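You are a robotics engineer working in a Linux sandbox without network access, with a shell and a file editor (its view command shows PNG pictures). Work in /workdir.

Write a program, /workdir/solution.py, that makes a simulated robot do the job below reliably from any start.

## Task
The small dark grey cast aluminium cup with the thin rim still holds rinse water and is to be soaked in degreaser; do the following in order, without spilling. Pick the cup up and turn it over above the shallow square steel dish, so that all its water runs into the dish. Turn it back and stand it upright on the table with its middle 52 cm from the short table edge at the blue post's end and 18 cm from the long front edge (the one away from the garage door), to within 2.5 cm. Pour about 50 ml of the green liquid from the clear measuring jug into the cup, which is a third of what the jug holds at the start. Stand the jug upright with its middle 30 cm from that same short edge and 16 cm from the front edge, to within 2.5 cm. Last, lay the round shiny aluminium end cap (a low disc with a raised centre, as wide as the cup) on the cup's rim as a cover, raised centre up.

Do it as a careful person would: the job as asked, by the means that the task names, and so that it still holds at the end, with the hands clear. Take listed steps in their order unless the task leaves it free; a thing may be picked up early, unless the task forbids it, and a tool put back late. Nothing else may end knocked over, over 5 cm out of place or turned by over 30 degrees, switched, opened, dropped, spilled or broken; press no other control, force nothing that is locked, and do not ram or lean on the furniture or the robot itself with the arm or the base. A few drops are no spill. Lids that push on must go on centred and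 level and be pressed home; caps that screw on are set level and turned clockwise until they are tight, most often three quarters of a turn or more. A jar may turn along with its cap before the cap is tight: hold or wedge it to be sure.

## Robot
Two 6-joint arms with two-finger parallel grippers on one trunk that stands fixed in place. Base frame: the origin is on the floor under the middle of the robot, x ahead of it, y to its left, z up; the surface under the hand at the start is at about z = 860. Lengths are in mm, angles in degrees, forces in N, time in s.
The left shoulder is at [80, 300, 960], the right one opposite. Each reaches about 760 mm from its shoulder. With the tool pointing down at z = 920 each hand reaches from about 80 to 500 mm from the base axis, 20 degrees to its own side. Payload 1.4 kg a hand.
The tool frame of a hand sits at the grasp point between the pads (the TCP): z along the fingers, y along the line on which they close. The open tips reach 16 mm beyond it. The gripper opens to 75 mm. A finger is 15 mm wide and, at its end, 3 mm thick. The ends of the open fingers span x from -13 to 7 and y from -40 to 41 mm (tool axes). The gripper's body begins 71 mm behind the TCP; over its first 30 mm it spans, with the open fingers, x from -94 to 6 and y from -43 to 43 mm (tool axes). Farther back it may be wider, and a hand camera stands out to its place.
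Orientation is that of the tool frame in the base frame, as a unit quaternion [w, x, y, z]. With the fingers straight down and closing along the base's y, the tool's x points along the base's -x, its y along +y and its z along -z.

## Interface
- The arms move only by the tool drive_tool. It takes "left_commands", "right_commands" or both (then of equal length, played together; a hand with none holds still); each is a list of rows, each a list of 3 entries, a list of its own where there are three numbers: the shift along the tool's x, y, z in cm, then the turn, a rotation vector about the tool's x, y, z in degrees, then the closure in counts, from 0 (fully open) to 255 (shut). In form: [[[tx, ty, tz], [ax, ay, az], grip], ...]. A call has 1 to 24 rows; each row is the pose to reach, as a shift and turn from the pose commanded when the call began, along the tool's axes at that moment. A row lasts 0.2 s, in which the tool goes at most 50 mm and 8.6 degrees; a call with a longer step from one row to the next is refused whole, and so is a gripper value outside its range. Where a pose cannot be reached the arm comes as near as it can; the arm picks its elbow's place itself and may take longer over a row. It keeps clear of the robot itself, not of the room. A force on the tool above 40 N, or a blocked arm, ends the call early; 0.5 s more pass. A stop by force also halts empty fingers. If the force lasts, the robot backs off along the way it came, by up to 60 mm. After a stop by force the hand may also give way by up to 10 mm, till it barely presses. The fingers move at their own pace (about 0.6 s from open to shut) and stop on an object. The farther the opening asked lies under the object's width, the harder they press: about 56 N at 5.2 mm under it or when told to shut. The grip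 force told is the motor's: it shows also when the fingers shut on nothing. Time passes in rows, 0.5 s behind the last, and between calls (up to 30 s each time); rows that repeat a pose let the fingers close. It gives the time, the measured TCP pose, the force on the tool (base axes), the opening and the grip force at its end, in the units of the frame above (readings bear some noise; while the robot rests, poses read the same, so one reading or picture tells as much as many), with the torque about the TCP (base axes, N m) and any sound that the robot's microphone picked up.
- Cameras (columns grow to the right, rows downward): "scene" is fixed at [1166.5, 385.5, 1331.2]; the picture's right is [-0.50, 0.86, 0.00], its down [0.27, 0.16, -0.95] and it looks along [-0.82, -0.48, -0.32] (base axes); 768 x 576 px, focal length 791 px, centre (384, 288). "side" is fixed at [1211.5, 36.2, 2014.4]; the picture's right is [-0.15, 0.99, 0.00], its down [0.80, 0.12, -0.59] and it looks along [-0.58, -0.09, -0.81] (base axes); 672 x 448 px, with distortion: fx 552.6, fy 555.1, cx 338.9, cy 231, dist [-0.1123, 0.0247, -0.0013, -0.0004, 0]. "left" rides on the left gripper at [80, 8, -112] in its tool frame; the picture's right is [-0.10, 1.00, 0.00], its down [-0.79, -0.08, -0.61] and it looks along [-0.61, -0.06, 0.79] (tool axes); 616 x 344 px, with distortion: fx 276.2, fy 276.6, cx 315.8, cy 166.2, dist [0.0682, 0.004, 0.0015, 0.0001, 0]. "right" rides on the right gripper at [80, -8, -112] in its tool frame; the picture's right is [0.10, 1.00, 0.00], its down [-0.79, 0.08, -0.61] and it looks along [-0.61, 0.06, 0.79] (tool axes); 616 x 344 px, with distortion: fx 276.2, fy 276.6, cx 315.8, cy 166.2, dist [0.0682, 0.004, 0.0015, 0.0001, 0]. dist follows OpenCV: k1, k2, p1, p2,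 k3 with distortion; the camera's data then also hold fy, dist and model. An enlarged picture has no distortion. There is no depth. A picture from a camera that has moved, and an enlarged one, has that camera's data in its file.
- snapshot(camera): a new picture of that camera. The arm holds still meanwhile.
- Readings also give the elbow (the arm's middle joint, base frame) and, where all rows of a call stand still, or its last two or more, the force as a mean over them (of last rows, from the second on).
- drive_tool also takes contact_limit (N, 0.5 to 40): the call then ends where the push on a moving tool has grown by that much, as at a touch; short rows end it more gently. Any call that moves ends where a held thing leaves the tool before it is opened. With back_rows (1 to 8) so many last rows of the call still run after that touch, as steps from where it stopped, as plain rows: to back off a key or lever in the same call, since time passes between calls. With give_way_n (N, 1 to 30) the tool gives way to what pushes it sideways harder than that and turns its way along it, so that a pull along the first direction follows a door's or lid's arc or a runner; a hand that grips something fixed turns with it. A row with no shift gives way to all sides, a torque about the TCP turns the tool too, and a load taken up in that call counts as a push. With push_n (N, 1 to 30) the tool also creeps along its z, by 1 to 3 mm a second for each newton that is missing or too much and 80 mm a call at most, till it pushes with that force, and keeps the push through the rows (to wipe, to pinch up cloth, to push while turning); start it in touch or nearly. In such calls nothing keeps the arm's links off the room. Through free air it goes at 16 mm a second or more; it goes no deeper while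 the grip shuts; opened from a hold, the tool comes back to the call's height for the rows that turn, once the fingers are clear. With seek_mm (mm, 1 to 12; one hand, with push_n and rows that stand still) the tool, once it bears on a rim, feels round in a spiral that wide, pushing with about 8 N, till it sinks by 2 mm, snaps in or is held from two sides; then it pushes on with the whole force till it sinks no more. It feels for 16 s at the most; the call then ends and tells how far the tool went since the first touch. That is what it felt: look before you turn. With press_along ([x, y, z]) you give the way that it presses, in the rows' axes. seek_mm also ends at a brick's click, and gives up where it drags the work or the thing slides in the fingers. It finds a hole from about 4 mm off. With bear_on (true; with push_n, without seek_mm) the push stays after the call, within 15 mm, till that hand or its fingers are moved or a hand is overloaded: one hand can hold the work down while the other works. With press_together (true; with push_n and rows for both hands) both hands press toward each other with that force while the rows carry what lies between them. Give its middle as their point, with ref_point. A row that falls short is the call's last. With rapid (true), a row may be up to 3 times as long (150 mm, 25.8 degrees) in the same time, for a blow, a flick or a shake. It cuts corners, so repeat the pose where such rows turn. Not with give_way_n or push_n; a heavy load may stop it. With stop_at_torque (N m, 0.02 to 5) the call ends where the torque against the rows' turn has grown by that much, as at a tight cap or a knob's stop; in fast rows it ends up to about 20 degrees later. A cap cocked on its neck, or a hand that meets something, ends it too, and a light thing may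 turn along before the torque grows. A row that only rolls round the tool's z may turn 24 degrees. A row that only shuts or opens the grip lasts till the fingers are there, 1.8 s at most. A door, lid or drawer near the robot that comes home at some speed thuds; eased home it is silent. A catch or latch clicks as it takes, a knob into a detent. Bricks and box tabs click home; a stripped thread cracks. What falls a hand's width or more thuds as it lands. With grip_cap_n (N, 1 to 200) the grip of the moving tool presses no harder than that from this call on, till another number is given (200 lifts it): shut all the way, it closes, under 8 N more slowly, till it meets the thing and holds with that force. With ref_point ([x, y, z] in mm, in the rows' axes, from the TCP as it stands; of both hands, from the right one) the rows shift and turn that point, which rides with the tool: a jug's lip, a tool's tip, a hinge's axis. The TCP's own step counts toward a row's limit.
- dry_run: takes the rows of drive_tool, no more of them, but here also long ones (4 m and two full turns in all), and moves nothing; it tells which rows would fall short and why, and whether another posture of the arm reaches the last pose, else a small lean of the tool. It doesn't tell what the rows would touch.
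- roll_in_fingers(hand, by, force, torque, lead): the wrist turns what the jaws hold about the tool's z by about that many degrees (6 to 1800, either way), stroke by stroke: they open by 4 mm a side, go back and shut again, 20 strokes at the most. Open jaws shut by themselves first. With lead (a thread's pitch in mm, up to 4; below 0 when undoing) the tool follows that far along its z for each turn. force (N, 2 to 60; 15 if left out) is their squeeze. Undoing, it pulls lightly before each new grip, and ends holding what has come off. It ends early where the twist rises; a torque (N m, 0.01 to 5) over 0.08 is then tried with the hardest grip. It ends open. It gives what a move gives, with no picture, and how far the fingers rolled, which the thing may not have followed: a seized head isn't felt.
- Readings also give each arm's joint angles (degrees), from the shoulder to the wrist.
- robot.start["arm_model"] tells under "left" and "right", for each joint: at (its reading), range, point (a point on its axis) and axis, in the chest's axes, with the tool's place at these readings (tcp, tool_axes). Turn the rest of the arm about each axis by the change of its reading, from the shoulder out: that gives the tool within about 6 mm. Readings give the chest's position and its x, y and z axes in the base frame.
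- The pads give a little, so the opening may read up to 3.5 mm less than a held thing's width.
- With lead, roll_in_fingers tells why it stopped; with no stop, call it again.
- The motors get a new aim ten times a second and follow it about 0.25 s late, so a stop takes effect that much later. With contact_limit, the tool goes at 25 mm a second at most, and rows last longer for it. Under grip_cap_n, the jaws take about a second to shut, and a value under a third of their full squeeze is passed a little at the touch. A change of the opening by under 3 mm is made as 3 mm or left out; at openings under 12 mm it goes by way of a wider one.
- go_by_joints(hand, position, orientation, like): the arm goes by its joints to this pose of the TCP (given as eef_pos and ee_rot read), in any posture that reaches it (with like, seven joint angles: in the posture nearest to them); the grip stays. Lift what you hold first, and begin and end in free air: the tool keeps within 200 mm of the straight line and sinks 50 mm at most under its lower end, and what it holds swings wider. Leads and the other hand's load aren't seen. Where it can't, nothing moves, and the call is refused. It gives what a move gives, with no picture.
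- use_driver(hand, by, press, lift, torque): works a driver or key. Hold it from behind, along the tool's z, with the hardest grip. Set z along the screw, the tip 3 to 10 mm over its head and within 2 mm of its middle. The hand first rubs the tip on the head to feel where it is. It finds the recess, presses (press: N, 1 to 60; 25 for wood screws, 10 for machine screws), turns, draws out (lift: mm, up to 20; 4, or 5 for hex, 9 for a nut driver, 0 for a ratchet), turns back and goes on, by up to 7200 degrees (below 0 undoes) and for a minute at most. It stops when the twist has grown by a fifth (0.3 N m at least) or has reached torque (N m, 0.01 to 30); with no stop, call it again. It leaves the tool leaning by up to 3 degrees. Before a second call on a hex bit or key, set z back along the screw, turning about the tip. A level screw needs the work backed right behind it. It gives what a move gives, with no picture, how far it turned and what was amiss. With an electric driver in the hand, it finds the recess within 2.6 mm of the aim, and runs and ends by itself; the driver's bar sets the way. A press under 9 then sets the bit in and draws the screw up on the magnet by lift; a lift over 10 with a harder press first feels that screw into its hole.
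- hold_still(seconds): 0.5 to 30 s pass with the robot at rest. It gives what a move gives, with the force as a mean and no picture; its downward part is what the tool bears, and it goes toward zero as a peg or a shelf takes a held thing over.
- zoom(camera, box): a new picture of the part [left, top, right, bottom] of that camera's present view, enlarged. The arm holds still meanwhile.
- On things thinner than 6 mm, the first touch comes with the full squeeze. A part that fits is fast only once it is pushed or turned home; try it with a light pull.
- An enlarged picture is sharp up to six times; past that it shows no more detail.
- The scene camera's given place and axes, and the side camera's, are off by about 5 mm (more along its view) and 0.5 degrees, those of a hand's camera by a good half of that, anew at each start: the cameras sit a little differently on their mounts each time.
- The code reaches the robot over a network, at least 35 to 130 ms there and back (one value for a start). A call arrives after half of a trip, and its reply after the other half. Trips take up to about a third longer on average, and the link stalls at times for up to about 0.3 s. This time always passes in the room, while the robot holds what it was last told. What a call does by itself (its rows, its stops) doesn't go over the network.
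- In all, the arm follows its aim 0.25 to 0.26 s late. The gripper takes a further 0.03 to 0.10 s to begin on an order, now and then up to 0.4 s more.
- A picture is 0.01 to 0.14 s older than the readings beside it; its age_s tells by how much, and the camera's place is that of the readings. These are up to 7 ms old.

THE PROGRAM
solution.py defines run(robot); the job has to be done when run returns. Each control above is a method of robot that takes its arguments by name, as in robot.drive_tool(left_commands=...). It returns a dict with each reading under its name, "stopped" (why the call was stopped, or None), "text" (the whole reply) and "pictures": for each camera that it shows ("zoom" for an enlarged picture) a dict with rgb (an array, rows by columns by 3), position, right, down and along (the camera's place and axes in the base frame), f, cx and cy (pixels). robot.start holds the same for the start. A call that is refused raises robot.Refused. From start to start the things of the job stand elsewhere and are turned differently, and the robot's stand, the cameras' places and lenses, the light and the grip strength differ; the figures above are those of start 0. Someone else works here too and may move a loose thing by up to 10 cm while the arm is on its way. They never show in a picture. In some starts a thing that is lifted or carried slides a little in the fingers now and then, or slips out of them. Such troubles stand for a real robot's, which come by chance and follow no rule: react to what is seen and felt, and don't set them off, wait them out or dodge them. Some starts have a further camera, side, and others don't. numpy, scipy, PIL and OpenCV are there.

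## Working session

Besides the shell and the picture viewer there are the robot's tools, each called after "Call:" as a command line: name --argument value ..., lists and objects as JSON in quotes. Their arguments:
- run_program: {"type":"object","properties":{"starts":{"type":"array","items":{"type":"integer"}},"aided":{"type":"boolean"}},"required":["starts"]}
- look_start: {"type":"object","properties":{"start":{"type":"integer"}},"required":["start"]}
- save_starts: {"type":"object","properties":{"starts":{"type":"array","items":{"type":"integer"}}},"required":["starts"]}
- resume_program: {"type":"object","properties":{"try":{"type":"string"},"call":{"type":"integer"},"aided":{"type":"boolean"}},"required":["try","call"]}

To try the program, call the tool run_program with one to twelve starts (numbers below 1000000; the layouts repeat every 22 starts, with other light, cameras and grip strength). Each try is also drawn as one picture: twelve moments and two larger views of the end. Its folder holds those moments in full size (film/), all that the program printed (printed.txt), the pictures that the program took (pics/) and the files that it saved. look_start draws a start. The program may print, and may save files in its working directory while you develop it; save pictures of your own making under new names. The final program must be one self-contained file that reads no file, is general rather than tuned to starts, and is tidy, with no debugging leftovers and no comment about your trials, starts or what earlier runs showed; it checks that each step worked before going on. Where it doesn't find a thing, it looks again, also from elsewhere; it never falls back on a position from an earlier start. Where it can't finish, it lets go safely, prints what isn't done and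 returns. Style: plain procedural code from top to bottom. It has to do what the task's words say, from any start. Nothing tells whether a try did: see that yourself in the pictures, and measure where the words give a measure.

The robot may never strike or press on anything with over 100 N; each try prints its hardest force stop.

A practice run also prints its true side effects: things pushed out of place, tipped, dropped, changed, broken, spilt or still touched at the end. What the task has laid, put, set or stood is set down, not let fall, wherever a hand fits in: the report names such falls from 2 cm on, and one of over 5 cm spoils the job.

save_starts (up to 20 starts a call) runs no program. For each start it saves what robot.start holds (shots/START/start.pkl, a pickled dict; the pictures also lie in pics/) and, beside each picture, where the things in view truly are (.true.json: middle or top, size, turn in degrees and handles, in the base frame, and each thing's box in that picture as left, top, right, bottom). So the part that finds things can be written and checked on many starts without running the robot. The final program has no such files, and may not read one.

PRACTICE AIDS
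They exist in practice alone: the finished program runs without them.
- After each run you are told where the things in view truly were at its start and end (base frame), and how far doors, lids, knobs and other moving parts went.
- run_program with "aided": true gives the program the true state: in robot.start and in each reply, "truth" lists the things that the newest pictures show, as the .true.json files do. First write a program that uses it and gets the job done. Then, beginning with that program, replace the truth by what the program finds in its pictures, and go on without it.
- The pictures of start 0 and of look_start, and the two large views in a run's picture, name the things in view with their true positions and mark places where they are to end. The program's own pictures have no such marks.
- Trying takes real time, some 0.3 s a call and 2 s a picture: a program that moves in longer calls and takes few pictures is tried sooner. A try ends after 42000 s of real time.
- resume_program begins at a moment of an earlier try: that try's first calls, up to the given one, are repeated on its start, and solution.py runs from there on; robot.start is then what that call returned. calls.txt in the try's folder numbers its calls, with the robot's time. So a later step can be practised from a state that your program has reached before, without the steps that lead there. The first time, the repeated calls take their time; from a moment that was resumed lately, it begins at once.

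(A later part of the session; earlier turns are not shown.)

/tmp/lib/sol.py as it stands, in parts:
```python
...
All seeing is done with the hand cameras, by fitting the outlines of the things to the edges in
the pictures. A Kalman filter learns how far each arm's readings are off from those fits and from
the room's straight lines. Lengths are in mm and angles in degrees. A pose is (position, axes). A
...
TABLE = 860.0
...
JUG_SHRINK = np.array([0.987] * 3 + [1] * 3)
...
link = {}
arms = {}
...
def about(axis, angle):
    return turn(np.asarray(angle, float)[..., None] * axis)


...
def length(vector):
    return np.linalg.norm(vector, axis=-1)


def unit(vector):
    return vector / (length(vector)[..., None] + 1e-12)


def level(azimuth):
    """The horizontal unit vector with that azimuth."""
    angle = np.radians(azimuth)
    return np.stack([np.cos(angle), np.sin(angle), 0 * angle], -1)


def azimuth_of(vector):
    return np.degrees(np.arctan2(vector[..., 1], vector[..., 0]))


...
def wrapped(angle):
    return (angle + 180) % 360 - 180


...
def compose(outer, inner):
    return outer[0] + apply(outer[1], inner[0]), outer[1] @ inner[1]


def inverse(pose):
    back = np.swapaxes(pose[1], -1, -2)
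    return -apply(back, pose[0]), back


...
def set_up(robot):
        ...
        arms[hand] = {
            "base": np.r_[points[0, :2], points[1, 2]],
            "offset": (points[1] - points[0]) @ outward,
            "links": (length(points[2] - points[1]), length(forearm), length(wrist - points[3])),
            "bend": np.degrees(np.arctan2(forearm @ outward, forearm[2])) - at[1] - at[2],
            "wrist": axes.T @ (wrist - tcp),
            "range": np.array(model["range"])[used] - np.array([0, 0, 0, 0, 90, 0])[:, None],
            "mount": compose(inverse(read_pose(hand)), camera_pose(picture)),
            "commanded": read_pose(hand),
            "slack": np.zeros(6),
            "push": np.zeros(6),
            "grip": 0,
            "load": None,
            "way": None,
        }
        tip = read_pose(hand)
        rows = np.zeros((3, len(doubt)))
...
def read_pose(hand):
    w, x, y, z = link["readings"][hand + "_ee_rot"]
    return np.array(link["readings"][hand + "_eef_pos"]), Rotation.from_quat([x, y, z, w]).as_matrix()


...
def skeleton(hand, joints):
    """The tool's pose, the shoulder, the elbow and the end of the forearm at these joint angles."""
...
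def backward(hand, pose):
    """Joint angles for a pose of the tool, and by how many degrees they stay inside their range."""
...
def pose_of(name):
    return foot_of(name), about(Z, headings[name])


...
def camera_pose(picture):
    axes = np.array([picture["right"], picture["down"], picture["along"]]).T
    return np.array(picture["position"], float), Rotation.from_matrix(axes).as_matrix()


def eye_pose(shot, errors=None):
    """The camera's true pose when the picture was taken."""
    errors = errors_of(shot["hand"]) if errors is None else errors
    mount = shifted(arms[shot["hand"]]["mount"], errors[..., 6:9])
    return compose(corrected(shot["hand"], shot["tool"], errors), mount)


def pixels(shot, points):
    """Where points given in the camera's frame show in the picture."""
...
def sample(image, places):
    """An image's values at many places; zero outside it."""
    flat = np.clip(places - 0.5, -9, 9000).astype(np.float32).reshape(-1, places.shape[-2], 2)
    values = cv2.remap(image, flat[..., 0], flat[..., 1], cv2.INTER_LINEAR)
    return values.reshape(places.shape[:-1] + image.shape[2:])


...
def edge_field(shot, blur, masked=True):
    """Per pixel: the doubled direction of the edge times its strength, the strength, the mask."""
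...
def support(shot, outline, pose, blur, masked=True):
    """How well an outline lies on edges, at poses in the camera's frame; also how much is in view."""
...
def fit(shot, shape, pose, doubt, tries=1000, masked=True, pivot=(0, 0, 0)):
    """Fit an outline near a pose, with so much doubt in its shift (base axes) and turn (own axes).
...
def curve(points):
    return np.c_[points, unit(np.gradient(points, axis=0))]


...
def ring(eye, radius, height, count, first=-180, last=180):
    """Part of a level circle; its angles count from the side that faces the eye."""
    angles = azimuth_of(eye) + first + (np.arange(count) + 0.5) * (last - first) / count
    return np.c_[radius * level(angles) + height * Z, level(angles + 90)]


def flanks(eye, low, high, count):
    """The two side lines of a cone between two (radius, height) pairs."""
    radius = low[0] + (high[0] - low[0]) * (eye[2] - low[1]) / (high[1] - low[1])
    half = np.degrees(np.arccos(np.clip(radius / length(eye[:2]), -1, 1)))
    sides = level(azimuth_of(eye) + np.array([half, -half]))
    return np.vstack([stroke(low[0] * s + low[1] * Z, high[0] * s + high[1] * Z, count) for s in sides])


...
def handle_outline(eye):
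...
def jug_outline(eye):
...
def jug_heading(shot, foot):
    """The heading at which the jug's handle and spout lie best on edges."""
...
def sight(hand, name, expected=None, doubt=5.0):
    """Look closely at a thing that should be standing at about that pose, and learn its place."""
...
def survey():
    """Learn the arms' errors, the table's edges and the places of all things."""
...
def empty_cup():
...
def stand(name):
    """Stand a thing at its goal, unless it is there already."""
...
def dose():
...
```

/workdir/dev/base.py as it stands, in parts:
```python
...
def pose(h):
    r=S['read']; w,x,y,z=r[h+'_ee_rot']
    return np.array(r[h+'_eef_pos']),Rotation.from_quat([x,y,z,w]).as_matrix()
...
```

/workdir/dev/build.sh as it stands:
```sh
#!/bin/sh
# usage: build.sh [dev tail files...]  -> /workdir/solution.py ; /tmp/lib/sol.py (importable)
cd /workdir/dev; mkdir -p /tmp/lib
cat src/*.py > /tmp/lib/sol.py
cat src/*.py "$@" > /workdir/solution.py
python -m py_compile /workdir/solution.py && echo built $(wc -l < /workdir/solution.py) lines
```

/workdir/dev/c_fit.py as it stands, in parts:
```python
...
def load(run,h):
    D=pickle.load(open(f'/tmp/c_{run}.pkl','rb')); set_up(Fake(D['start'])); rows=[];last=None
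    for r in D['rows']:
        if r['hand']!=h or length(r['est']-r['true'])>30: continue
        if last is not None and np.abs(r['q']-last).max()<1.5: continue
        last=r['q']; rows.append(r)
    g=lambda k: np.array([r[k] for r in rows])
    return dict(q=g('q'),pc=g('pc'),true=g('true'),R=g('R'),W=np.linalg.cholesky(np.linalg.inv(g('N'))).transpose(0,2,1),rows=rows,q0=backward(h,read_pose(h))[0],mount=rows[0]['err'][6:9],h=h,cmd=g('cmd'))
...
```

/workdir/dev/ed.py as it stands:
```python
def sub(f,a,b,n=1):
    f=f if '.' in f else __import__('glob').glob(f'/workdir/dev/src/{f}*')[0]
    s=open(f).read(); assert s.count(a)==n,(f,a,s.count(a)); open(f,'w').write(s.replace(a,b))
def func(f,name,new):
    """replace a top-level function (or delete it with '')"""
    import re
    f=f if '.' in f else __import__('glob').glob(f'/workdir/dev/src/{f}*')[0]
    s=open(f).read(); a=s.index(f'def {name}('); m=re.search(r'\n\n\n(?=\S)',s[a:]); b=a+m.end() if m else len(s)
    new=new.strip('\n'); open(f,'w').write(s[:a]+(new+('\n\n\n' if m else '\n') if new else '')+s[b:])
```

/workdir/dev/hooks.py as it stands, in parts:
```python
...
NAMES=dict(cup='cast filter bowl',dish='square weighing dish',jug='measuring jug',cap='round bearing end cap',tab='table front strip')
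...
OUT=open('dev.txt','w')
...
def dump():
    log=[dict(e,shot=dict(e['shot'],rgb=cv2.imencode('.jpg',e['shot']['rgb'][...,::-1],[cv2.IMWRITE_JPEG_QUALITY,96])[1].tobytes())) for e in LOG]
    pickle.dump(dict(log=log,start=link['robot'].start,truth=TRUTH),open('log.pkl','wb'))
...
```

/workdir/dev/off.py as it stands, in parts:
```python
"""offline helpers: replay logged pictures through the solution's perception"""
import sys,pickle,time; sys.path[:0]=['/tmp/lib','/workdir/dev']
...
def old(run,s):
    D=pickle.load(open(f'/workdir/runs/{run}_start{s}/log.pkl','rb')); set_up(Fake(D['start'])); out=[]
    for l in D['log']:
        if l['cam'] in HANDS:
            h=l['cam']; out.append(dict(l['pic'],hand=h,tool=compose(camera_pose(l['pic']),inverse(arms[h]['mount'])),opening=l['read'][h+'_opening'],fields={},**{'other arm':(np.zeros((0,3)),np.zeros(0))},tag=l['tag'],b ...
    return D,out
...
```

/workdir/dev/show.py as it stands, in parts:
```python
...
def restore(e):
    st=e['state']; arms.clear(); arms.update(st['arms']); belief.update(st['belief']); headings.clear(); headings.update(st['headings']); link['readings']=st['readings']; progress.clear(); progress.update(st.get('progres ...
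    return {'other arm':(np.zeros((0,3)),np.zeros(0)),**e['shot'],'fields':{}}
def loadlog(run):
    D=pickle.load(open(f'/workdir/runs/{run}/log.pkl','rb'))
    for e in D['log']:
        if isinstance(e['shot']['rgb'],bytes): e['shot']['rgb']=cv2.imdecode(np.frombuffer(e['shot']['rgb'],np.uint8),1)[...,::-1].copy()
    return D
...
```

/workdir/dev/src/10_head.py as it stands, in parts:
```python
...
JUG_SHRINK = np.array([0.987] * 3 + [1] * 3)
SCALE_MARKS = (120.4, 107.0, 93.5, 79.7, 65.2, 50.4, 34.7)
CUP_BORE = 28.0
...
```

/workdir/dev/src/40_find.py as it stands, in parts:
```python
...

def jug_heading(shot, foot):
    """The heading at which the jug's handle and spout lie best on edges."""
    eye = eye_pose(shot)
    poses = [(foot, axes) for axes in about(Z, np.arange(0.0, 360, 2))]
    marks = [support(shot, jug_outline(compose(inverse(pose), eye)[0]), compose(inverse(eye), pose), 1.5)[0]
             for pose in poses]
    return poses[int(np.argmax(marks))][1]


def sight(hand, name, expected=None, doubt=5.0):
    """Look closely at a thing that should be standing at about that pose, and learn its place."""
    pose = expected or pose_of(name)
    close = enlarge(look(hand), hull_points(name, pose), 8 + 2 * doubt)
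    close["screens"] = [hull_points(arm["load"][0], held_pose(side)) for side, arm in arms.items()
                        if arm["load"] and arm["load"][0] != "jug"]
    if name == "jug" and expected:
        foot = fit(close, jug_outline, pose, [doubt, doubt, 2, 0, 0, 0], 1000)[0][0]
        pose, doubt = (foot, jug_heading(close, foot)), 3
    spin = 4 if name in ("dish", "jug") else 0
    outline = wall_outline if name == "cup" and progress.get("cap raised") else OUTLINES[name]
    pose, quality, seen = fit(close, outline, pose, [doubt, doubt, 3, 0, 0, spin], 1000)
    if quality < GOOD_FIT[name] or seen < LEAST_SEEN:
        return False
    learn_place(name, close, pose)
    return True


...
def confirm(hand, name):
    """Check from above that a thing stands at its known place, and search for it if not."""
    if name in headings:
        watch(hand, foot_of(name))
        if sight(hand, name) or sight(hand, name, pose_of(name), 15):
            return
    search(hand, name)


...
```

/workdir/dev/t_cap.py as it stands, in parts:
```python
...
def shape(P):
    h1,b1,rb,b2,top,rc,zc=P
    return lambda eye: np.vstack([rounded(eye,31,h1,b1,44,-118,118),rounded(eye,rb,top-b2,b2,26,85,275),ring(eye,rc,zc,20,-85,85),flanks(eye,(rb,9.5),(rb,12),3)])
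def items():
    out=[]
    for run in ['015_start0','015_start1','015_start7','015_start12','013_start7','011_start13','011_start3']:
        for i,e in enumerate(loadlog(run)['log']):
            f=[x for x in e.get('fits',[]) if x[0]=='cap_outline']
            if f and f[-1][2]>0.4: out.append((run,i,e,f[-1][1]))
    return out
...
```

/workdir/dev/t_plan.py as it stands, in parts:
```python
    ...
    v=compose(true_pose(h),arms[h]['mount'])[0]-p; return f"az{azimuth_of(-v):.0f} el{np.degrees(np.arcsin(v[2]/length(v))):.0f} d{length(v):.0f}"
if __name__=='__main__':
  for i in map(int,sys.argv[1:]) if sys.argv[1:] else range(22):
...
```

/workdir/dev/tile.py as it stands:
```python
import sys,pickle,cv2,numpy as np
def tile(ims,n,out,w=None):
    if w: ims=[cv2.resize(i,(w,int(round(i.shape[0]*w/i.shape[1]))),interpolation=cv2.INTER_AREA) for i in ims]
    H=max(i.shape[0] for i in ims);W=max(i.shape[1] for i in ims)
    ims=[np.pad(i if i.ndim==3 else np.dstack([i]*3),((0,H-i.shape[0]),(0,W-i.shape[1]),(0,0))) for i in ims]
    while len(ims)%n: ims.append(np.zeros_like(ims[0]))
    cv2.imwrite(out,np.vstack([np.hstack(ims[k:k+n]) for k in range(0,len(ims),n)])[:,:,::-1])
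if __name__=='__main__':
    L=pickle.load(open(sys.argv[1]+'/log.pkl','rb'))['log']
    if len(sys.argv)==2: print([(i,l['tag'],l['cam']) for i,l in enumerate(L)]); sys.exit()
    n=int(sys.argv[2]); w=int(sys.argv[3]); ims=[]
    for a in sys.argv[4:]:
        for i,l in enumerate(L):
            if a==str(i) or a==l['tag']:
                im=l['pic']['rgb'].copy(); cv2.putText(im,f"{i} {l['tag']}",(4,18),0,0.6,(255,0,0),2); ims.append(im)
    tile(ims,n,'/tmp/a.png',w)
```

View /tmp/a.png

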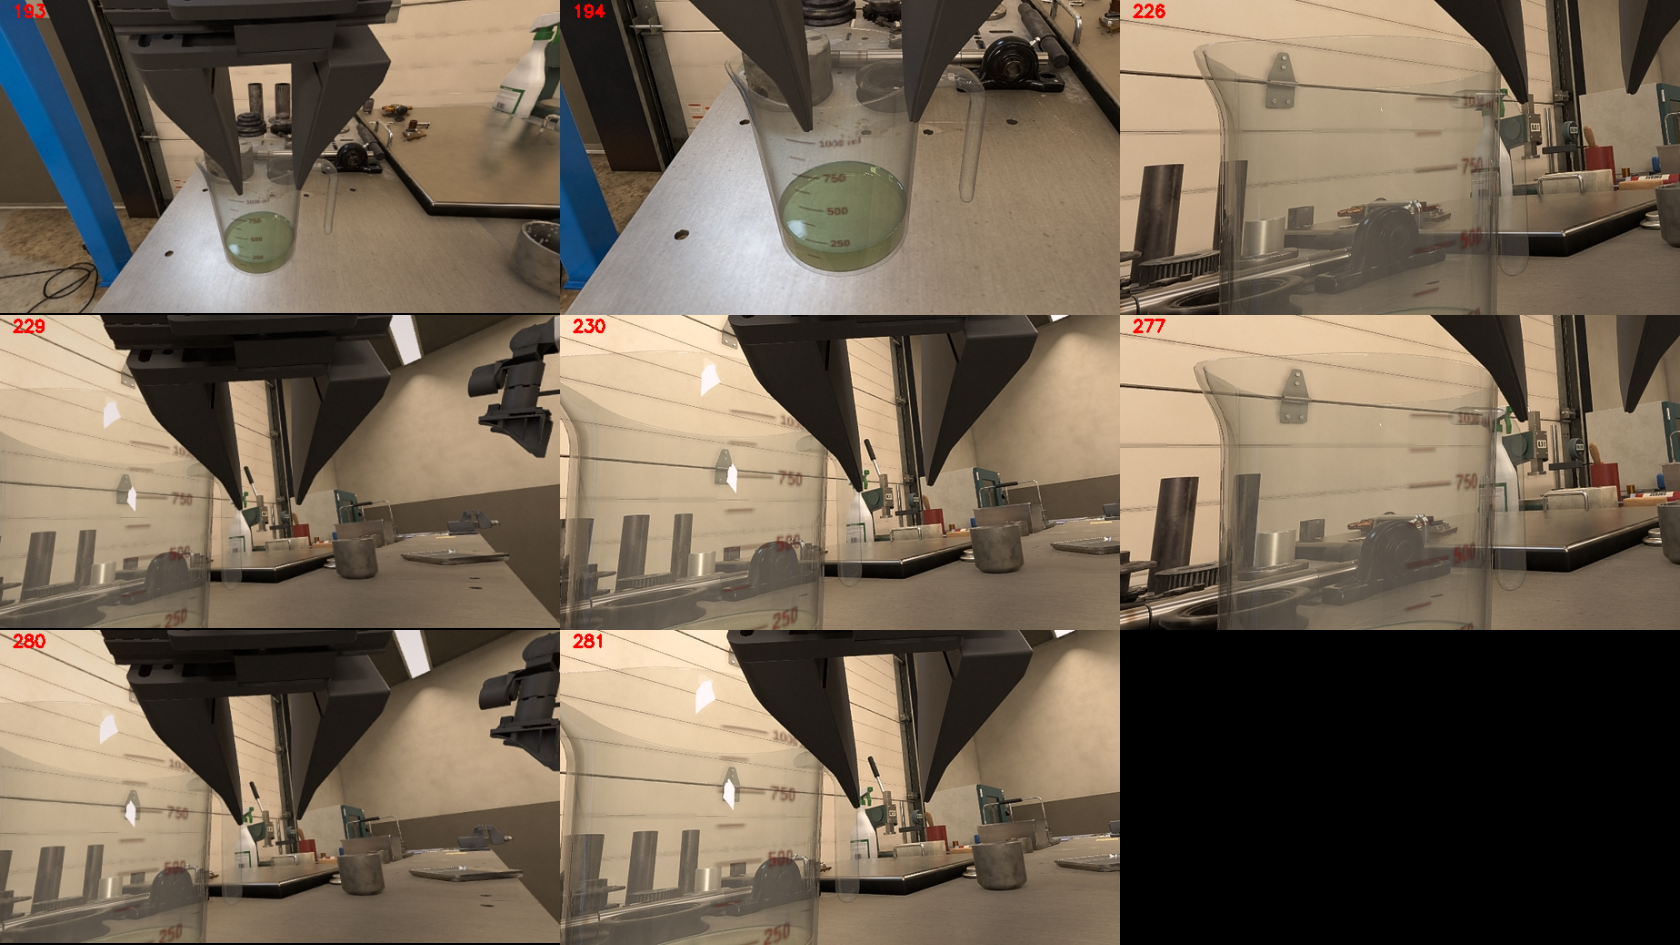

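```bash
cd /workdir/dev && cat ../runs/033_start101/pics/026_zoom.json; echo; cat ../runs/033_start101/pics/025_left.json; cat > replay.py <<'E'
"""replay.py RUN LOGRUN : run the program on a try's recorded pictures, with an ideal arm"""
from off import *
import json,glob,copy
def replay(run,start,steps,verbose=True):
    files=[f for f in sorted(glob.glob(f'/workdir/runs/{run}/pics/*.png')) if '/000_' not in f]
    R=dict(start); REC=[]
    def put(h,pose):
        x,y,z,w=Rotation.from_matrix(pose[1]).as_quat(); R.update({h+'_eef_pos':pose[0],h+'_ee_rot':[w,x,y,z],h+'_elbow':skeleton(h,backward(h,pose)[0])[2]})
    class Rb:
        Refused=KeyError
        def pic(s,camera,kind):
            f=files.pop(0); assert kind in f,(f,kind)
            p=json.load(open(f[:-3]+'json')); p['rgb']=cv2.imread(f)[...,::-1].copy(); p['file']=f.split('/')[-1][:3]
            put(camera,compose(camera_pose(p),inverse(arms[camera]['mount']))); return {'pictures':{kind:p}}
        def snapshot(s,camera): return s.pic(camera,camera)
        def zoom(s,camera,box): return s.pic(camera,'zoom')
        def hold_still(s,**k): pass
    Rb.start=start; set_up(Rb()); link['readings']=R
    def fsend(h,poses,**o): put(h,(poses[0][-1],poses[1][-1])); arms[h]['commanded']=(poses[0][-1],poses[1][-1])
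    def fgrip(h,w): R[h+'_opening']=w or ((44 if R[h+'_opening']==54 else 61) if h=='right' else 10)
    sol.send=fsend; sol.set_grip=fgrip; sol.settle=lambda h:None; sol.take_up_slack=lambda *a:None
    def ffit(shot,shape,pose,doubt,*a,**k):
        r=fit(shot,shape,pose,doubt,*a,**k)
        REC.append(dict(shot={a:b for a,b in shot.items() if a!='fields'},shape=shape.__name__,pose=pose,result=r,state=copy.deepcopy(dict(arms=arms,belief=belief,headings=headings,progress=progress,readings={k:v for k,v in R.items() if k!='pictures'}))))
        if verbose and 'jug' in shape.__name__: print(shot['file'],shape.__name__,r[0][0],'heading',round(azimuth_of(r[0][1][:,0]),1),'q %.2f seen %.2f'%r[1:],flush=True)
        return r
    sol.fit=ffit
    try: steps()
    except Trouble as e: print('TROUBLE',e)
    sol.fit=fit
    return REC
if __name__=='__main__':
    start=pickle.load(open(f'/workdir/runs/{sys.argv[2]}/log.pkl','rb'))['start']
    REC=replay(sys.argv[1],start,lambda:(survey(),empty_cup(),stand('cup'),dose()))
    pickle.dump(REC,open('/tmp/rec.pkl','wb'))
E
python replay.py 033_start101 034_start101
```

```text
{"position": [327.6, 346.6, 1135.0], "right": [-0.1054, 0.9944, -0.0054], "down": [0.3773, 0.045, 0.925], "along": [0.9201, 0.0955, -0.3799], "f": 493.7, "cx": 302.4, "cy": 270.1, "age_s": 0.03}
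{"position": [327.7, 346.5, 1135.0], "right": [-0.1052, 0.9945, -0.0054], "down": [0.3772, 0.0449, 0.925], "along": [0.9202, 0.0952, -0.3798], "f": 276.2, "cx": 315.8, "cy": 166.2, "fy": 276.6, "dist": [0.0682, 0.004, 0.0015, 0.0001, 0], "model": "radial", "age_s": 0.039}026 jug_outline [602.78 389.73 861.46] heading 90.0 q 0.48 seen 0.91
026 jug_outline [603.24 390.6  861.51] heading 39.7 q 0.48 seen 0.98
133 jug_outline [599.76 387.41 860.97] heading 39.0 q 0.48 seen 1.00
142 jug_outline [596.95 387.27 862.93] heading 45.2 q 0.31 seen 0.68
146 jug_outline [598.01 383.77 861.57] heading 45.1 q 0.24 seen 0.66
TROUBLE the jug is not where it was
```

```bash
cd /workdir/dev && cat > j_head.py <<'E'
from show import *
import glob,os
def cases():
    for e in pickle.load(open('/tmp/rec.pkl','rb')):
        if e['shape']=='jug_outline' and e['shot']['file'] in('026','133'): yield 'rec'+e['shot']['file'],e,e['result'][0][0],90.
    for d in sorted(glob.glob('/workdir/runs/0[23]*/log.pkl')):
        run=d.split('/')[-2]
        if run<'026' or run.startswith('031'): continue
        for i,e in enumerate(loadlog(run)['log']):
            f=[x for x in e.get('fits',[]) if x[0]=='jug_outline']
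            if f and e['shot']['hand']=='left' and ('search' in e['tag'] or 'confirm' in e['tag']) and NAMES['jug'] in e['state']['truth']:
                k=restore(e); yield f'{run}:{i}',e,compose(eye_pose(k),f[0][1])[0],e['state']['truth'][NAMES['jug']]['yaw']+180
if __name__=='__main__':
    C=list(cases()); pickle.dump(C,open('/tmp/jc.pkl','wb')); print(len(C))
    for name,e,foot,h in C:
        k=restore(e); eye=eye_pose(k); A=np.arange(0.,360,2)
        m=np.array([support(k,jug_outline(compose(inverse((foot,R)),eye)[0]),compose(inverse(eye),(foot,R)),1.5)[0] for R in about(Z,A)])
        near=np.abs(wrapped(A-h))<10; far=np.abs(wrapped(A-h))>16
        mg=m[near].max()-m[far].max()
        if mg<0.05: print(name,'true',h,'best',A[m.argmax()],'near %.3f far %.3f at %.0f median %.3f'%(m[near].max(),m[far].max(),A[far][m[far].argmax()],np.median(m)))
E
python j_head.py
```

```text
3
rec026 true 90.0 best 40.0 near 0.467 far 0.476 at 40 median 0.352
rec026 true 90.0 best 40.0 near 0.416 far 0.478 at 40 median 0.348
rec133 true 90.0 best 40.0 near 0.429 far 0.481 at 40 median 0.345
```

```bash
cd /workdir/dev && python show.py 034_start101 | tr ' ' '\n' | sed -n '9,11p;47,52p'; sed -i "s/and ('search' in e\['tag'\] or 'confirm' in e\['tag'\])/and 'sight' in e['tag'] and e['shot']['tool'][0][2]>1010/" j_head.py; python - <<'E'
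from show import *
L=loadlog('034_start101')['log']; e=L[9]; print(e['tag'],[f[0] for f in e['fits']],e['shot']['hand'],list(e['state']['truth']))
E
python j_head.py
```

```text
8:sight/look/shoot
9:sight/enlarge/shoot
10:sight/look/shoot
46:sight/look/shoot
47:sight/enlarge/shoot
48:sight/look/shoot
49:sight/enlarge/shoot
50:sight/look/shoot
51:sight/enlarge/shoot
sight/enlarge/shoot ['jug_outline', 'jug_outline'] left ['cast filter bowl', 'square weighing dish', 'table front strip', 'measuring jug', 'round bearing end cap', 'set-screw shaft collar', 'steel spur gear', 'tin with rust-guard oil', 'dark v-belt sheave', 'bearing inner ring', 'black pillow block bearing', 'split coupling cover']
122
rec026 true 90.0 best 40.0 near 0.467 far 0.476 at 40 median 0.352
rec026 true 90.0 best 40.0 near 0.416 far 0.478 at 40 median 0.348
rec133 true 90.0 best 40.0 near 0.429 far 0.481 at 40 median 0.345
029_start10:9 true 90.0 best 90.0 near 0.432 far 0.403 at 20 median 0.295
029_start10:27 true 90.0 best 88.0 near 0.439 far 0.429 at 18 median 0.320
029_start10:65 true 90.0 best 88.0 near 0.445 far 0.437 at 18 median 0.334
029_start10:92 true 93.0 best 94.0 near 0.414 far 0.384 at 22 median 0.282
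029_start10:94 true 93.0 best 94.0 near 0.405 far 0.390 at 22 median 0.283
029_start10:106 true 93.0 best 94.0 near 0.397 far 0.379 at 22 median 0.275
029_start10:122 true 93.0 best 94.0 near 0.391 far 0.386 at 22 median 0.271
029_start10:136 true 93.0 best 94.0 near 0.404 far 0.390 at 22 median 0.269
029_start10:144 true 93.0 best 94.0 near 0.406 far 0.388 at 22 median 0.270
029_start10:158 true 93.0 best 94.0 near 0.404 far 0.393 at 22 median 0.279
029_start10:166 true 93.0 best 94.0 near 0.398 far 0.383 at 22 median 0.273
029_start12:49 true 90.0 best 90.0 near 0.413 far 0.385 at 26 median 0.294
029_start12:76 true 93.0 best 94.0 near 0.415 far 0.397 at 26 median 0.283
029_start12:78 true 93.0 best 92.0 near 0.406 far 0.399 at 24 median 0.292
029_start12:96 true 93.0 best 94.0 near 0.424 far 0.414 at 24 median 0.305
029_start12:104 true 93.0 best 94.0 near 0.417 far 0.395 at 26 median 0.289
029_start15:69 true 81.0 best 82.0 near 0.341 far 0.326 at 18 median 0.232
029_start15:110 true 80.0 best 80.0 near 0.399 far 0.371 at 12 median 0.268
029_start15:112 true 80.0 best 80.0 near 0.408 far 0.361 at 12 median 0.264
029_start16:47 true 90.0 best 90.0 near 0.527 far 0.480 at 32 median 0.357
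029_start16:74 true 90.0 best 92.0 near 0.415 far 0.407 at 22 median 0.296
029_start16:76 true 90.0 best 22.0 near 0.413 far 0.415 at 22 median 0.289
029_start16:106 true 90.0 best 90.0 near 0.428 far 0.427 at 22 median 0.311
029_start16:118 true 90.0 best 22.0 near 0.384 far 0.402 at 22 median 0.275
029_start3:9 true 90.0 best 90.0 near 0.472 far 0.450 at 30 median 0.325
029_start3:47 true 90.0 best 90.0 near 0.486 far 0.447 at 30 median 0.326
029_start3:74 true 90.0 best 90.0 near 0.372 far 0.369 at 20 median 0.257
029_start3:76 true 90.0 best 90.0 near 0.415 far 0.390 at 20 median 0.281
029_start9:47 true 90.0 best 88.0 near 0.396 far 0.379 at 14 median 0.284
029_start9:76 true 91.0 best 92.0 near 0.398 far 0.364 at 12 median 0.264
029_start9:94 true 93.0 best 94.0 near 0.367 far 0.329 at 14 median 0.241
029_start9:96 true 93.0 best 14.0 near 0.383 far 0.387 at 14 median 0.275
030_start24:9 true 90.0 best 90.0 near 0.435 far 0.394 at 22 median 0.303
030_start24:47 true 90.0 best 90.0 near 0.468 far 0.433 at 22 median 0.342
030_start24:74 true 90.0 best 90.0 near 0.427 far 0.410 at 20 median 0.290
030_start24:76 true 90.0 best 90.0 near 0.421 far 0.406 at 20 median 0.291
030_start26:47 true 90.0 best 90.0 near 0.471 far 0.434 at 34 median 0.334
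030_start26:74 true 89.0 best 90.0 near 0.426 far 0.417 at 24 median 0.294
030_start26:76 true 89.0 best 88.0 near 0.414 far 0.403 at 24 median 0.287
030_start27:9 true 90.0 best 90.0 near 0.446 far 0.432 at 20 median 0.323
030_start27:47 true 90.0 best 90.0 near 0.480 far 0.432 at 20 median 0.331
030_start27:74 true 89.0 best 90.0 near 0.420 far 0.392 at 22 median 0.287
030_start27:76 true 89.0 best 20.0 near 0.410 far 0.417 at 20 median 0.292
030_start30:9 true 90.0 best 90.0 near 0.448 far 0.435 at 164 median 0.330
030_start30:47 true 90.0 best 88.0 near 0.439 far 0.424 at 166 median 0.325
030_start30:74 true 90.0 best 92.0 near 0.404 far 0.398 at 18 median 0.287
030_start30:76 true 90.0 best 92.0 near 0.399 far 0.390 at 18 median 0.279
030_start33:76 true 91.0 best 92.0 near 0.424 far 0.381 at 16 median 0.263
030_start35:9 true 90.0 best 90.0 near 0.447 far 0.436 at 38 median 0.324
030_start35:47 true 90.0 best 90.0 near 0.487 far 0.470 at 38 median 0.340
030_start35:74 true 89.0 best 90.0 near 0.413 far 0.402 at 26 median 0.278
030_start35:76 true 89.0 best 90.0 near 0.438 far 0.406 at 24 median 0.283
030_start38:9 true 90.0 best 90.0 near 0.457 far 0.443 at 32 median 0.325
030_start38:89 true 88.0 best 88.0 near 0.418 far 0.404 at 22 median 0.294
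030_start38:91 true 88.0 best 90.0 near 0.416 far 0.404 at 22 median 0.295
030_start39:47 true 90.0 best 90.0 near 0.452 far 0.433 at 10 median 0.327
030_start39:69 true 98.0 best 100.0 near 0.376 far 0.374 at 10 median 0.263
030_start39:83 true 98.0 best 10.0 near 0.370 far 0.370 at 10 median 0.258
030_start39:105 true 99.0 best 100.0 near 0.382 far 0.380 at 10 median 0.262
030_start39:119 true 99.0 best 10.0 near 0.327 far 0.351 at 10 median 0.233
030_start39:146 true 99.0 best 100.0 near 0.409 far 0.392 at 16 median 0.277
030_start39:148 true 99.0 best 100.0 near 0.404 far 0.385 at 16 median 0.273
030_start39:166 true 99.0 best 100.0 near 0.414 far 0.403 at 16 median 0.288
030_start39:174 true 99.0 best 100.0 near 0.398 far 0.374 at 16 median 0.272
030_start40:9 true 90.0 best 90.0 near 0.400 far 0.384 at 30 median 0.299
030_start40:47 true 90.0 best 90.0 near 0.478 far 0.446 at 30 median 0.328
030_start40:74 true 91.0 best 92.0 near 0.422 far 0.419 at 26 median 0.295
030_start40:76 true 91.0 best 26.0 near 0.407 far 0.413 at 26 median 0.293
030_start40:94 true 91.0 best 92.0 near 0.449 far 0.420 at 26 median 0.290
030_start40:102 true 91.0 best 90.0 near 0.404 far 0.401 at 26 median 0.275
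030_start41:9 true 90.0 best 90.0 near 0.341 far 0.332 at 170 median 0.249
030_start41:47 true 90.0 best 90.0 near 0.459 far 0.432 at 26 median 0.323
030_start41:74 true 89.0 best 90.0 near 0.411 far 0.397 at 18 median 0.280
030_start41:76 true 89.0 best 20.0 near 0.392 far 0.393 at 20 median 0.272
030_start42:74 true 90.0 best 90.0 near 0.412 far 0.385 at 14 median 0.273
030_start42:76 true 90.0 best 90.0 near 0.409 far 0.381 at 14 median 0.272
030_start9:100 true 91.0 best 92.0 near 0.410 far 0.381 at 14 median 0.272
030_start9:102 true 91.0 best 92.0 near 0.412 far 0.380 at 14 median 0.268
032_start28:9 true 90.0 best 90.0 near 0.455 far 0.414 at 36 median 0.316
032_start28:49 true 90.0 best 90.0 near 0.467 far 0.423 at 182 median 0.336
032_start28:76 true 89.0 best 90.0 near 0.430 far 0.417 at 24 median 0.293
032_start28:78 true 89.0 best 90.0 near 0.437 far 0.431 at 24 median 0.305
032_start31:47 true 90.0 best 90.0 near 0.366 far 0.351 at 16 median 0.259
032_start31:74 true 91.0 best 92.0 near 0.406 far 0.370 at 14 median 0.268
032_start31:76 true 91.0 best 14.0 near 0.373 far 0.376 at 14 median 0.273
032_start53:74 true 90.0 best 90.0 near 0.367 far 0.354 at 14 median 0.257
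032_start53:76 true 90.0 best 90.0 near 0.398 far 0.375 at 14 median 0.265
032_start9:74 true 92.0 best 92.0 near 0.381 far 0.372 at 14 median 0.270
032_start9:76 true 92.0 best 92.0 near 0.396 far 0.391 at 14 median 0.279
032_start9:94 true 92.0 best 92.0 near 0.407 far 0.390 at 14 median 0.276
032_start9:102 true 92.0 best 92.0 near 0.393 far 0.383 at 14 median 0.274
034_start101:9 true 90.0 best 90.0 near 0.527 far 0.501 at 38 median 0.372
034_start101:47 true 90.0 best 90.0 near 0.532 far 0.506 at 38 median 0.367
034_start101:74 true 90.0 best 90.0 near 0.495 far 0.451 at 24 median 0.323
034_start101:76 true 90.0 best 90.0 near 0.467 far 0.429 at 26 median 0.307
```

```bash
cd /workdir/dev && cat > j_head2.py <<'E'
from show import *
C=pickle.load(open('/tmp/jc.pkl','rb')); A=np.arange(0.,360,2); OUT=[]
def per_point(shot,outline,pose,blur):
    t=pose[1].T; pts=pose[0]+outline[:,:3]@t; pl=pixels(shot,pts); al=unit(pixels(shot,pts+outline[:,3:]@t)-pl)
    a,b,s,seen=sample(edge_field(shot,blur),pl).T; u,v=al.T
    g=np.maximum(-(a*(u*u-v*v)+2*b*u*v)/(s+1e-6),0); return s*(g**4-0.19)/0.81,seen
for name,e,foot,h in C:
    k=restore(e); eye=eye_pose(k)
    for wrong in (0,1):
        f=fit(k,jug_outline,(foot+[3,-3,0],about(Z,h+130.)),[8,8,2,0,0,0],1000)[0][0] if wrong else foot
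        P=np.array([per_point(k,jug_outline(compose(inverse((f,R)),eye)[0]),compose(inverse(eye),(f,R)),1.5) for R in about(Z,A)])
        OUT.append((name,wrong,h,azimuth_of(eye[0]-f),P,f-foot))
pickle.dump(OUT,open('/tmp/jp.pkl','wb'))
E
python j_head2.py; cat > j_head3.py <<'E'
from off import *
O=pickle.load(open('/tmp/jp.pkl','rb')); A=np.arange(0.,360,2)
n=O[0][4].shape[-1]; print(n, np.percentile([length(o[5]) for o in O if o[1]],[50,90,100]))
M=slice(0,36); RIM=slice(n-106,n-46); H=slice(n-46,n)
def test(label,f):
    for wrong in (0,1):
        mg=[];bad=[]
        for name,w,h,az,P,_ in O:
            if w!=wrong: continue
            m=f(P[:,0],P[:,1],np.cos(np.radians(A+77-az))); near=np.abs(wrapped(A-h))<8; far=np.abs(wrapped(A-h))>14
            mg.append(m[near].max()-m[far].max())
            if mg[-1]<2: bad.append(f"{name}@{A[far][m[far].argmax()]:.0f}")
        print(label,wrong,np.percentile(mg,[0,2,10,50]),len(bad),bad[:5])
test('all',lambda s,v,c:s.sum(1))
test('handle',lambda s,v,c:s[:,H].sum(1))
test('handle+rim',lambda s,v,c:s[:,H].sum(1)+s[:,RIM].sum(1))
test('h+r+m.5',lambda s,v,c:s[:,H].sum(1)+s[:,RIM].sum(1)+s[:,M].sum(1)*(np.abs(c)>0.5))
test('h+r+m*c2',lambda s,v,c:s[:,H].sum(1)+s[:,RIM].sum(1)+s[:,M].sum(1)*c*c)
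test('h+m.5',lambda s,v,c:s[:,H].sum(1)+s[:,M].sum(1)*(np.abs(c)>0.5))
E
python j_head3.py
```

```text
234 [1.12 5.72 7.98]
all 0 [-14.53  -5.04   0.26   4.38] 26 ['rec026@40', 'rec026@40', 'rec133@40', '029_start10:65@18', '029_start10:122@22']
all 1 [-11.99  -6.93  -2.87   1.45] 68 ['rec026@40', 'rec133@38', '029_start10:9@18', '029_start10:27@18', '029_start10:65@172']
handle 0 [-3.67 -0.69  2.42  5.78] 8 ['rec026@74', 'rec026@68', '030_start30:9@106', '030_start30:47@108', '030_start39:9@106']
handle 1 [-2.99  0.87  2.53  5.17] 9 ['029_start15:69@182', '029_start9:74@106', '030_start30:9@106', '030_start39:9@106', '030_start39:119@326']
handle+rim 0 [-0.29  1.42  3.71  7.12] 4 ['rec026@72', 'rec026@68', '030_start30:9@106', '032_start31:47@332']
handle+rim 1 [-0.32  1.25  3.47  6.37] 5 ['029_start10:9@70', '029_start15:69@36', '030_start30:9@106', '032_start53:9@106', '032_start53:74@316']
h+r+m.5 0 [ 7.35 12.21 16.43 22.01] 0 []
h+r+m.5 1 [-1.    7.13 12.66 17.88] 1 ['032_start9:74@108']
h+r+m*c2 0 [ 6.48 11.63 15.96 21.24] 0 []
h+r+m*c2 1 [ 0.13  7.24 12.55 17.77] 1 ['032_start9:74@108']
h+m.5 0 [ 5.31  8.87 15.99 20.86] 0 []
h+m.5 1 [ 0.56  6.28 11.79 17.76] 1 ['032_start9:74@108']
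```

```bash
cd /workdir/dev && python - <<'E'
from ed import *
func('30','jug_outline','''def plain_jug_outline(eye):
    angles = np.arange(-180.0, 180, 6)
    rim = curve((59.6 + 10.5 * np.exp(-(angles / 20) ** 2))[:, None] * level(angles) + 145 * Z)
    walls = [flanks(eye, (50.9, 5), (57.75, 105), 20), flanks(eye, (48.5, 5), (55.35, 105), 10),
             ring(eye, 50.6, 0.5, 20, -80, 80), ring(eye, 48.6, 3.6, 12, -75, 75)]
    return JUG_SHRINK * np.vstack(walls + [rim, handle_outline(eye)])


def jug_outline(eye):
    arcs = itertools.cycle([level(SCALE_SIDE + np.array(ends)) for ends in ((-7, 0, 7), (-7, -1))])
    marks = [curve((50.6 + 0.0685 * z) * arc + (z + side) * Z)
             for z, arc in zip(SCALE_MARKS, arcs) for side in (-0.9, 0.9)]
    return np.vstack([JUG_SHRINK * np.vstack(marks), plain_jug_outline(eye)])
''')
sub('10','SCALE_MARKS =','SCALE_SIDE = 77.0\nSCALE_MARKS =')
func('40','jug_heading','''def jug_heading(shot, foot):
    """The axes with which the jug's handle, spout and scale lie best on edges.

    Seen edge on, the scale merges with the wall and does not count.
    """
    def merit(axes):
        pose = compose(inverse(eye_pose(shot)), (foot, axes))
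        eye = inverse(pose)[0]
        edge_on = abs(level(SCALE_SIDE) @ level(azimuth_of(eye))) < 0.5
        outline = plain_jug_outline(eye) if edge_on else jug_outline(eye)
        return len(outline) * support(shot, outline, pose, 1.5)[0]

    return max(about(Z, np.arange(0.0, 360, 2)), key=merit)
''')
sub('40','foot = fit(close, jug_outline, pose, [doubt','foot = fit(close, plain_jug_outline, pose, [doubt')
sub('40','''        if sight(hand, name) or sight(hand, name, pose_of(name), 15):
''','''        if any(sight(hand, name, pose_of(name), doubt) for doubt in (5, 15)):
''')
E
./build.sh hooks.py x7.py; cat > j_head4.py <<'E'
from show import *
C=pickle.load(open('/tmp/jc.pkl','rb')); R=[]; rg=np.random.default_rng(int(sys.argv[1])); wrong=int(sys.argv[1])
for name,e,foot,h in C:
    k=restore(e); doubt=8 if wrong else 5
    f=fit(k,plain_jug_outline,(foot*[1,1,0]+TABLE*Z+rg.normal(0,doubt*.6,3)*[1,1,0],about(Z,h+wrong*rg.uniform(0,360))),[doubt,doubt,2,0,0,0],1000)[0][0]
    p,q,s=fit(k,jug_outline,(f,jug_heading(k,f)),[3,3,3,0,0,4],1000)
    d=p[0]-foot; v=unit(foot-eye_pose(k)[0]); r=(wrapped(azimuth_of(p[1][:,0])-h),length(d-v*(d@v)),d@v,q); R.append(r)
    if abs(r[0])>3 or r[1]>2: print(name,np.array(r))
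print(wrong,np.percentile(R,[0,5,50,95,100],axis=0).T)
E
(python j_head4.py 0 > /tmp/a1.txt & python j_head4.py 1 > /tmp/a2.txt; wait); cat /tmp/a1.txt /tmp/a2.txt
```

```text
built 1798 lines
029_start10:106 [-0.1   2.55  6.64  0.46]
029_start12:96 [-0.04  2.31  7.17  0.47]
029_start15:47 [ 0.78  2.26 -5.51  0.52]
029_start9:76 [-0.06  2.04  4.99  0.45]
030_start24:9 [ 0.68  2.26 -5.46  0.53]
030_start35:9 [ 0.68  2.08 -4.75  0.56]
030_start39:83 [ 5.28  0.29 -0.62  0.47]
030_start40:47 [-3.03  0.12 -1.18  0.46]
030_start9:27 [ 0.77  2.56 -7.57  0.49]
030_start9:35 [ 0.64  2.23 -7.74  0.46]
030_start9:73 [-0.31  2.03  5.86  0.41]
032_start31:76 [0.6  2.49 6.88 0.44]
032_start9:47 [ 0.57  2.93 -4.48  0.46]
0 [[-3.03 -0.23  0.51  1.3   5.28]
 [ 0.    0.01  0.06  2.25  2.93]
 [-7.74 -4.74 -0.04  5.24  7.17]
 [ 0.37  0.41  0.51  0.57  0.62]]
rec026 [-5.44  1.65 -4.72  0.51]
rec133 [ 0.38  2.6  -5.75  0.57]
029_start15:9 [ 0.82  2.06 -5.71  0.54]
029_start15:47 [ 0.78  2.29 -5.49  0.52]
029_start9:9 [ 0.68  2.13 -6.79  0.47]
029_start9:94 [ 1.59  2.48 -8.43  0.54]
030_start24:9 [ 0.8   2.25 -5.92  0.53]
030_start27:9 [ 1.27  2.41 -6.56  0.52]
030_start35:9 [ 0.47  2.12 -5.01  0.56]
030_start39:83 [ 7.28  0.19 -1.38  0.48]
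030_start40:9 [ 0.39  2.46 -5.62  0.49]
030_start41:9 [  0.85   2.41 -11.63   0.47]
030_start42:47 [-1.91  2.19  4.58  0.42]
030_start9:27 [ 0.77  2.56 -7.47  0.49]
030_start9:35 [ 0.62  2.23 -7.64  0.46]
032_start53:47 [ 0.79  2.17 -6.72  0.46]
032_start9:9 [ 0.52  2.26 -6.96  0.45]
032_start9:47 [ 0.58  2.94 -4.6   0.46]
1 [[ -5.44  -0.28   0.62   1.35   7.28]
 [  0.     0.01   0.06   2.41   2.94]
 [-11.63  -6.79  -0.07   1.04   4.76]
 [  0.41   0.45   0.52   0.57   0.62]]
```

```bash
cd /workdir/dev && cat > j_head5.py <<'E'
from show import *
C=pickle.load(open('/tmp/jc.pkl','rb')); R=[]; rg=np.random.default_rng(1); mode=sys.argv[1]
for name,e,foot,h in C:
    if 'fits' not in e: continue
    k=restore(e); old=e['fits'][-1]; op=compose(eye_pose(k),old[1])
    known='jug' in headings and len(e['fits'])==1
    pose=pose_of('jug') if known else (foot*[1,1,0]+TABLE*Z+rg.normal(0,4,3)*[1,1,0],about(Z,90.)); doubt=5 if known else 8
    f=fit(k,plain_jug_outline if mode=='plain' else jug_outline,pose,[doubt,doubt,2,0,0,0],1000)[0][0]
    p,q,s=fit(k,jug_outline,(f,jug_heading(k,f)),[3,3,3,0,0,4],1000)
    d=p[0]-op[0]; r=(wrapped(azimuth_of(p[1][:,0])-h),wrapped(azimuth_of(op[1][:,0])-h),length(d),q-old[2],p[0][2]-TABLE,op[0][2]-TABLE); R.append(r)
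    if r[2]>3 or abs(r[0])>3: print(name,known,np.array(r))
print(mode,np.percentile(R,[0,5,50,95,100],axis=0).T)
E
(python j_head5.py plain > /tmp/a1.txt & python j_head5.py full > /tmp/a2.txt; wait); cat /tmp/a1.txt /tmp/a2.txt
```

```text
029_start12:76 True [ 0.53  0.56  5.14 -0.04 -2.36 -0.08]
029_start12:78 True [ 0.11  2.7   6.46 -0.02 -2.57  0.99]
029_start16:106 True [ 0.37  0.81  3.8  -0.04 -1.56 -0.13]
029_start9:9 False [ 0.09  0.83  3.94 -0.05  2.35  3.68]
030_start24:47 True [ 0.03  0.43  6.13 -0.07  1.07  3.9 ]
030_start38:9 False [ 0.57 -0.7   6.02  0.07  6.33  3.34]
030_start39:83 True [ 7.28  1.19  1.38 -0.05  1.17  0.31]
030_start39:119 True [ 0.34  0.07  3.07  0.05  0.42 -0.6 ]
030_start40:47 True [-0.43 -0.06  3.97 -0.08  1.35  2.96]
030_start40:76 True [ 0.49  0.2   5.35 -0.01 -3.18  1.21]
030_start40:102 True [ 0.85 -0.21  4.38 -0.01  1.84 -1.33]
030_start41:47 True [ 0.52  0.17  5.11 -0.05  5.57  7.04]
030_start41:74 True [ 0.88  0.72  4.97 -0.06 -1.05  0.99]
030_start42:9 False [-0.01  0.6   3.49 -0.05  4.51  5.92]
030_start9:35 True [ 0.61 -0.36  8.08  0.03  3.46 -0.82]
030_start9:73 True [-0.31  0.18  6.12 -0.04  0.28  3.2 ]
032_start28:78 True [ 0.98  0.71  5.03 -0.06 -0.47  1.9 ]
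032_start31:47 True [ 0.21  0.87  8.12 -0.04  0.13  4.38]
032_start53:74 True [ 0.08  0.94  5.36 -0.05 -1.05  1.24]
032_start9:9 False [ 0.5  -0.14  7.56  0.04  3.47 -0.42]
032_start9:47 True [ 0.56 -0.36  5.45  0.03  1.66  0.35]
032_start9:74 True [ 0.2   0.31  6.57 -0.06 -1.48  1.49]
034_start101:47 True [ 0.03  0.13  5.42 -0.08 -1.07  1.61]
034_start101:74 True [ 0.12  0.52  7.62 -0.1  -1.5   2.41]
plain [[-0.71 -0.16  0.53  1.29  7.28]
 [-0.7  -0.26  0.55  1.34  2.7 ]
 [ 0.01  0.02  0.13  6.17  8.12]
 [-0.1  -0.06 -0.    0.02  0.07]
 [-4.23 -1.57  0.86  4.42  6.33]
 [-2.36 -1.2   0.98  4.38  7.04]]
029_start10:106 True [-0.1   0.29  7.3  -0.04 -3.32  0.11]
029_start12:49 True [-0.34  0.98  4.24 -0.03  0.83  2.75]
029_start12:76 True [ 0.52  0.56  5.16 -0.04 -2.37 -0.08]
029_start12:78 True [ 0.07  2.7   6.44 -0.02 -2.56  0.99]
029_start12:104 True [ 0.46  1.43  5.06 -0.05 -1.99  0.23]
029_start15:9 False [0.81 0.39 5.22 0.08 3.96 1.89]
029_start16:106 True [ 0.19  0.81  4.39 -0.04 -1.93 -0.13]
029_start9:47 True [ 0.58  1.01  7.82 -0.08 -1.29  2.56]
029_start9:74 True [ 0.61  1.12  6.24 -0.06 -2.72  0.34]
029_start9:94 True [ 1.49  0.54  8.66  0.1   2.11 -2.36]
029_start9:96 True [ 1.57  1.68  3.03 -0.01  0.51  2.81]
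030_start24:47 True [ 0.16  0.43  3.2  -0.07  2.8   3.9 ]
030_start24:74 True [-0.28  0.64  6.88 -0.06 -3.08  0.27]
030_start27:74 True [ 0.21  1.02  4.46 -0.06 -1.44  0.41]
030_start38:9 False [ 0.5  -0.7   5.82  0.07  6.2   3.34]
030_start39:83 True [ 7.29  1.19  1.37 -0.05  1.17  0.31]
030_start39:105 True [-1.05  0.62  5.67 -0.1  -2.19  0.12]
030_start40:76 True [ 0.5   0.2   5.36 -0.01 -3.19  1.21]
030_start41:47 True [ 0.52  0.17  5.08 -0.05  5.58  7.04]
030_start42:9 False [-0.02  0.6   3.58 -0.05  4.47  5.92]
030_start9:35 True [ 0.59 -0.36  8.19  0.03  3.53 -0.82]
030_start9:73 True [-0.31  0.18  6.13 -0.04  0.28  3.2 ]
030_start9:102 True [ 0.28  0.27  3.36 -0.02 -2.06  0.88]
032_start28:78 True [ 0.97  0.71  4.89 -0.06 -0.4   1.9 ]
032_start31:47 True [ 0.46  0.87  7.99 -0.04  0.17  4.38]
032_start31:74 True [ 0.77  1.35  5.72 -0.06 -1.67  0.66]
032_start53:74 True [ 0.08  0.94  5.29 -0.05 -1.01  1.24]
032_start9:74 True [ 0.23  0.31  6.53 -0.06 -1.45  1.49]
034_start101:47 True [ 0.06  0.13  5.37 -0.08 -1.03  1.61]
034_start101:74 True [ 0.1   0.52  7.61 -0.1  -1.5   2.41]
full [[-1.05 -0.28  0.5   1.33  7.29]
 [-0.7  -0.26  0.55  1.34  2.7 ]
 [ 0.01  0.02  0.18  6.92  8.66]
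 [-0.1  -0.06 -0.    0.    0.1 ]
 [-3.32 -2.21  0.55  4.42  6.2 ]
 [-2.36 -1.2   0.98  4.38  7.04]]
```

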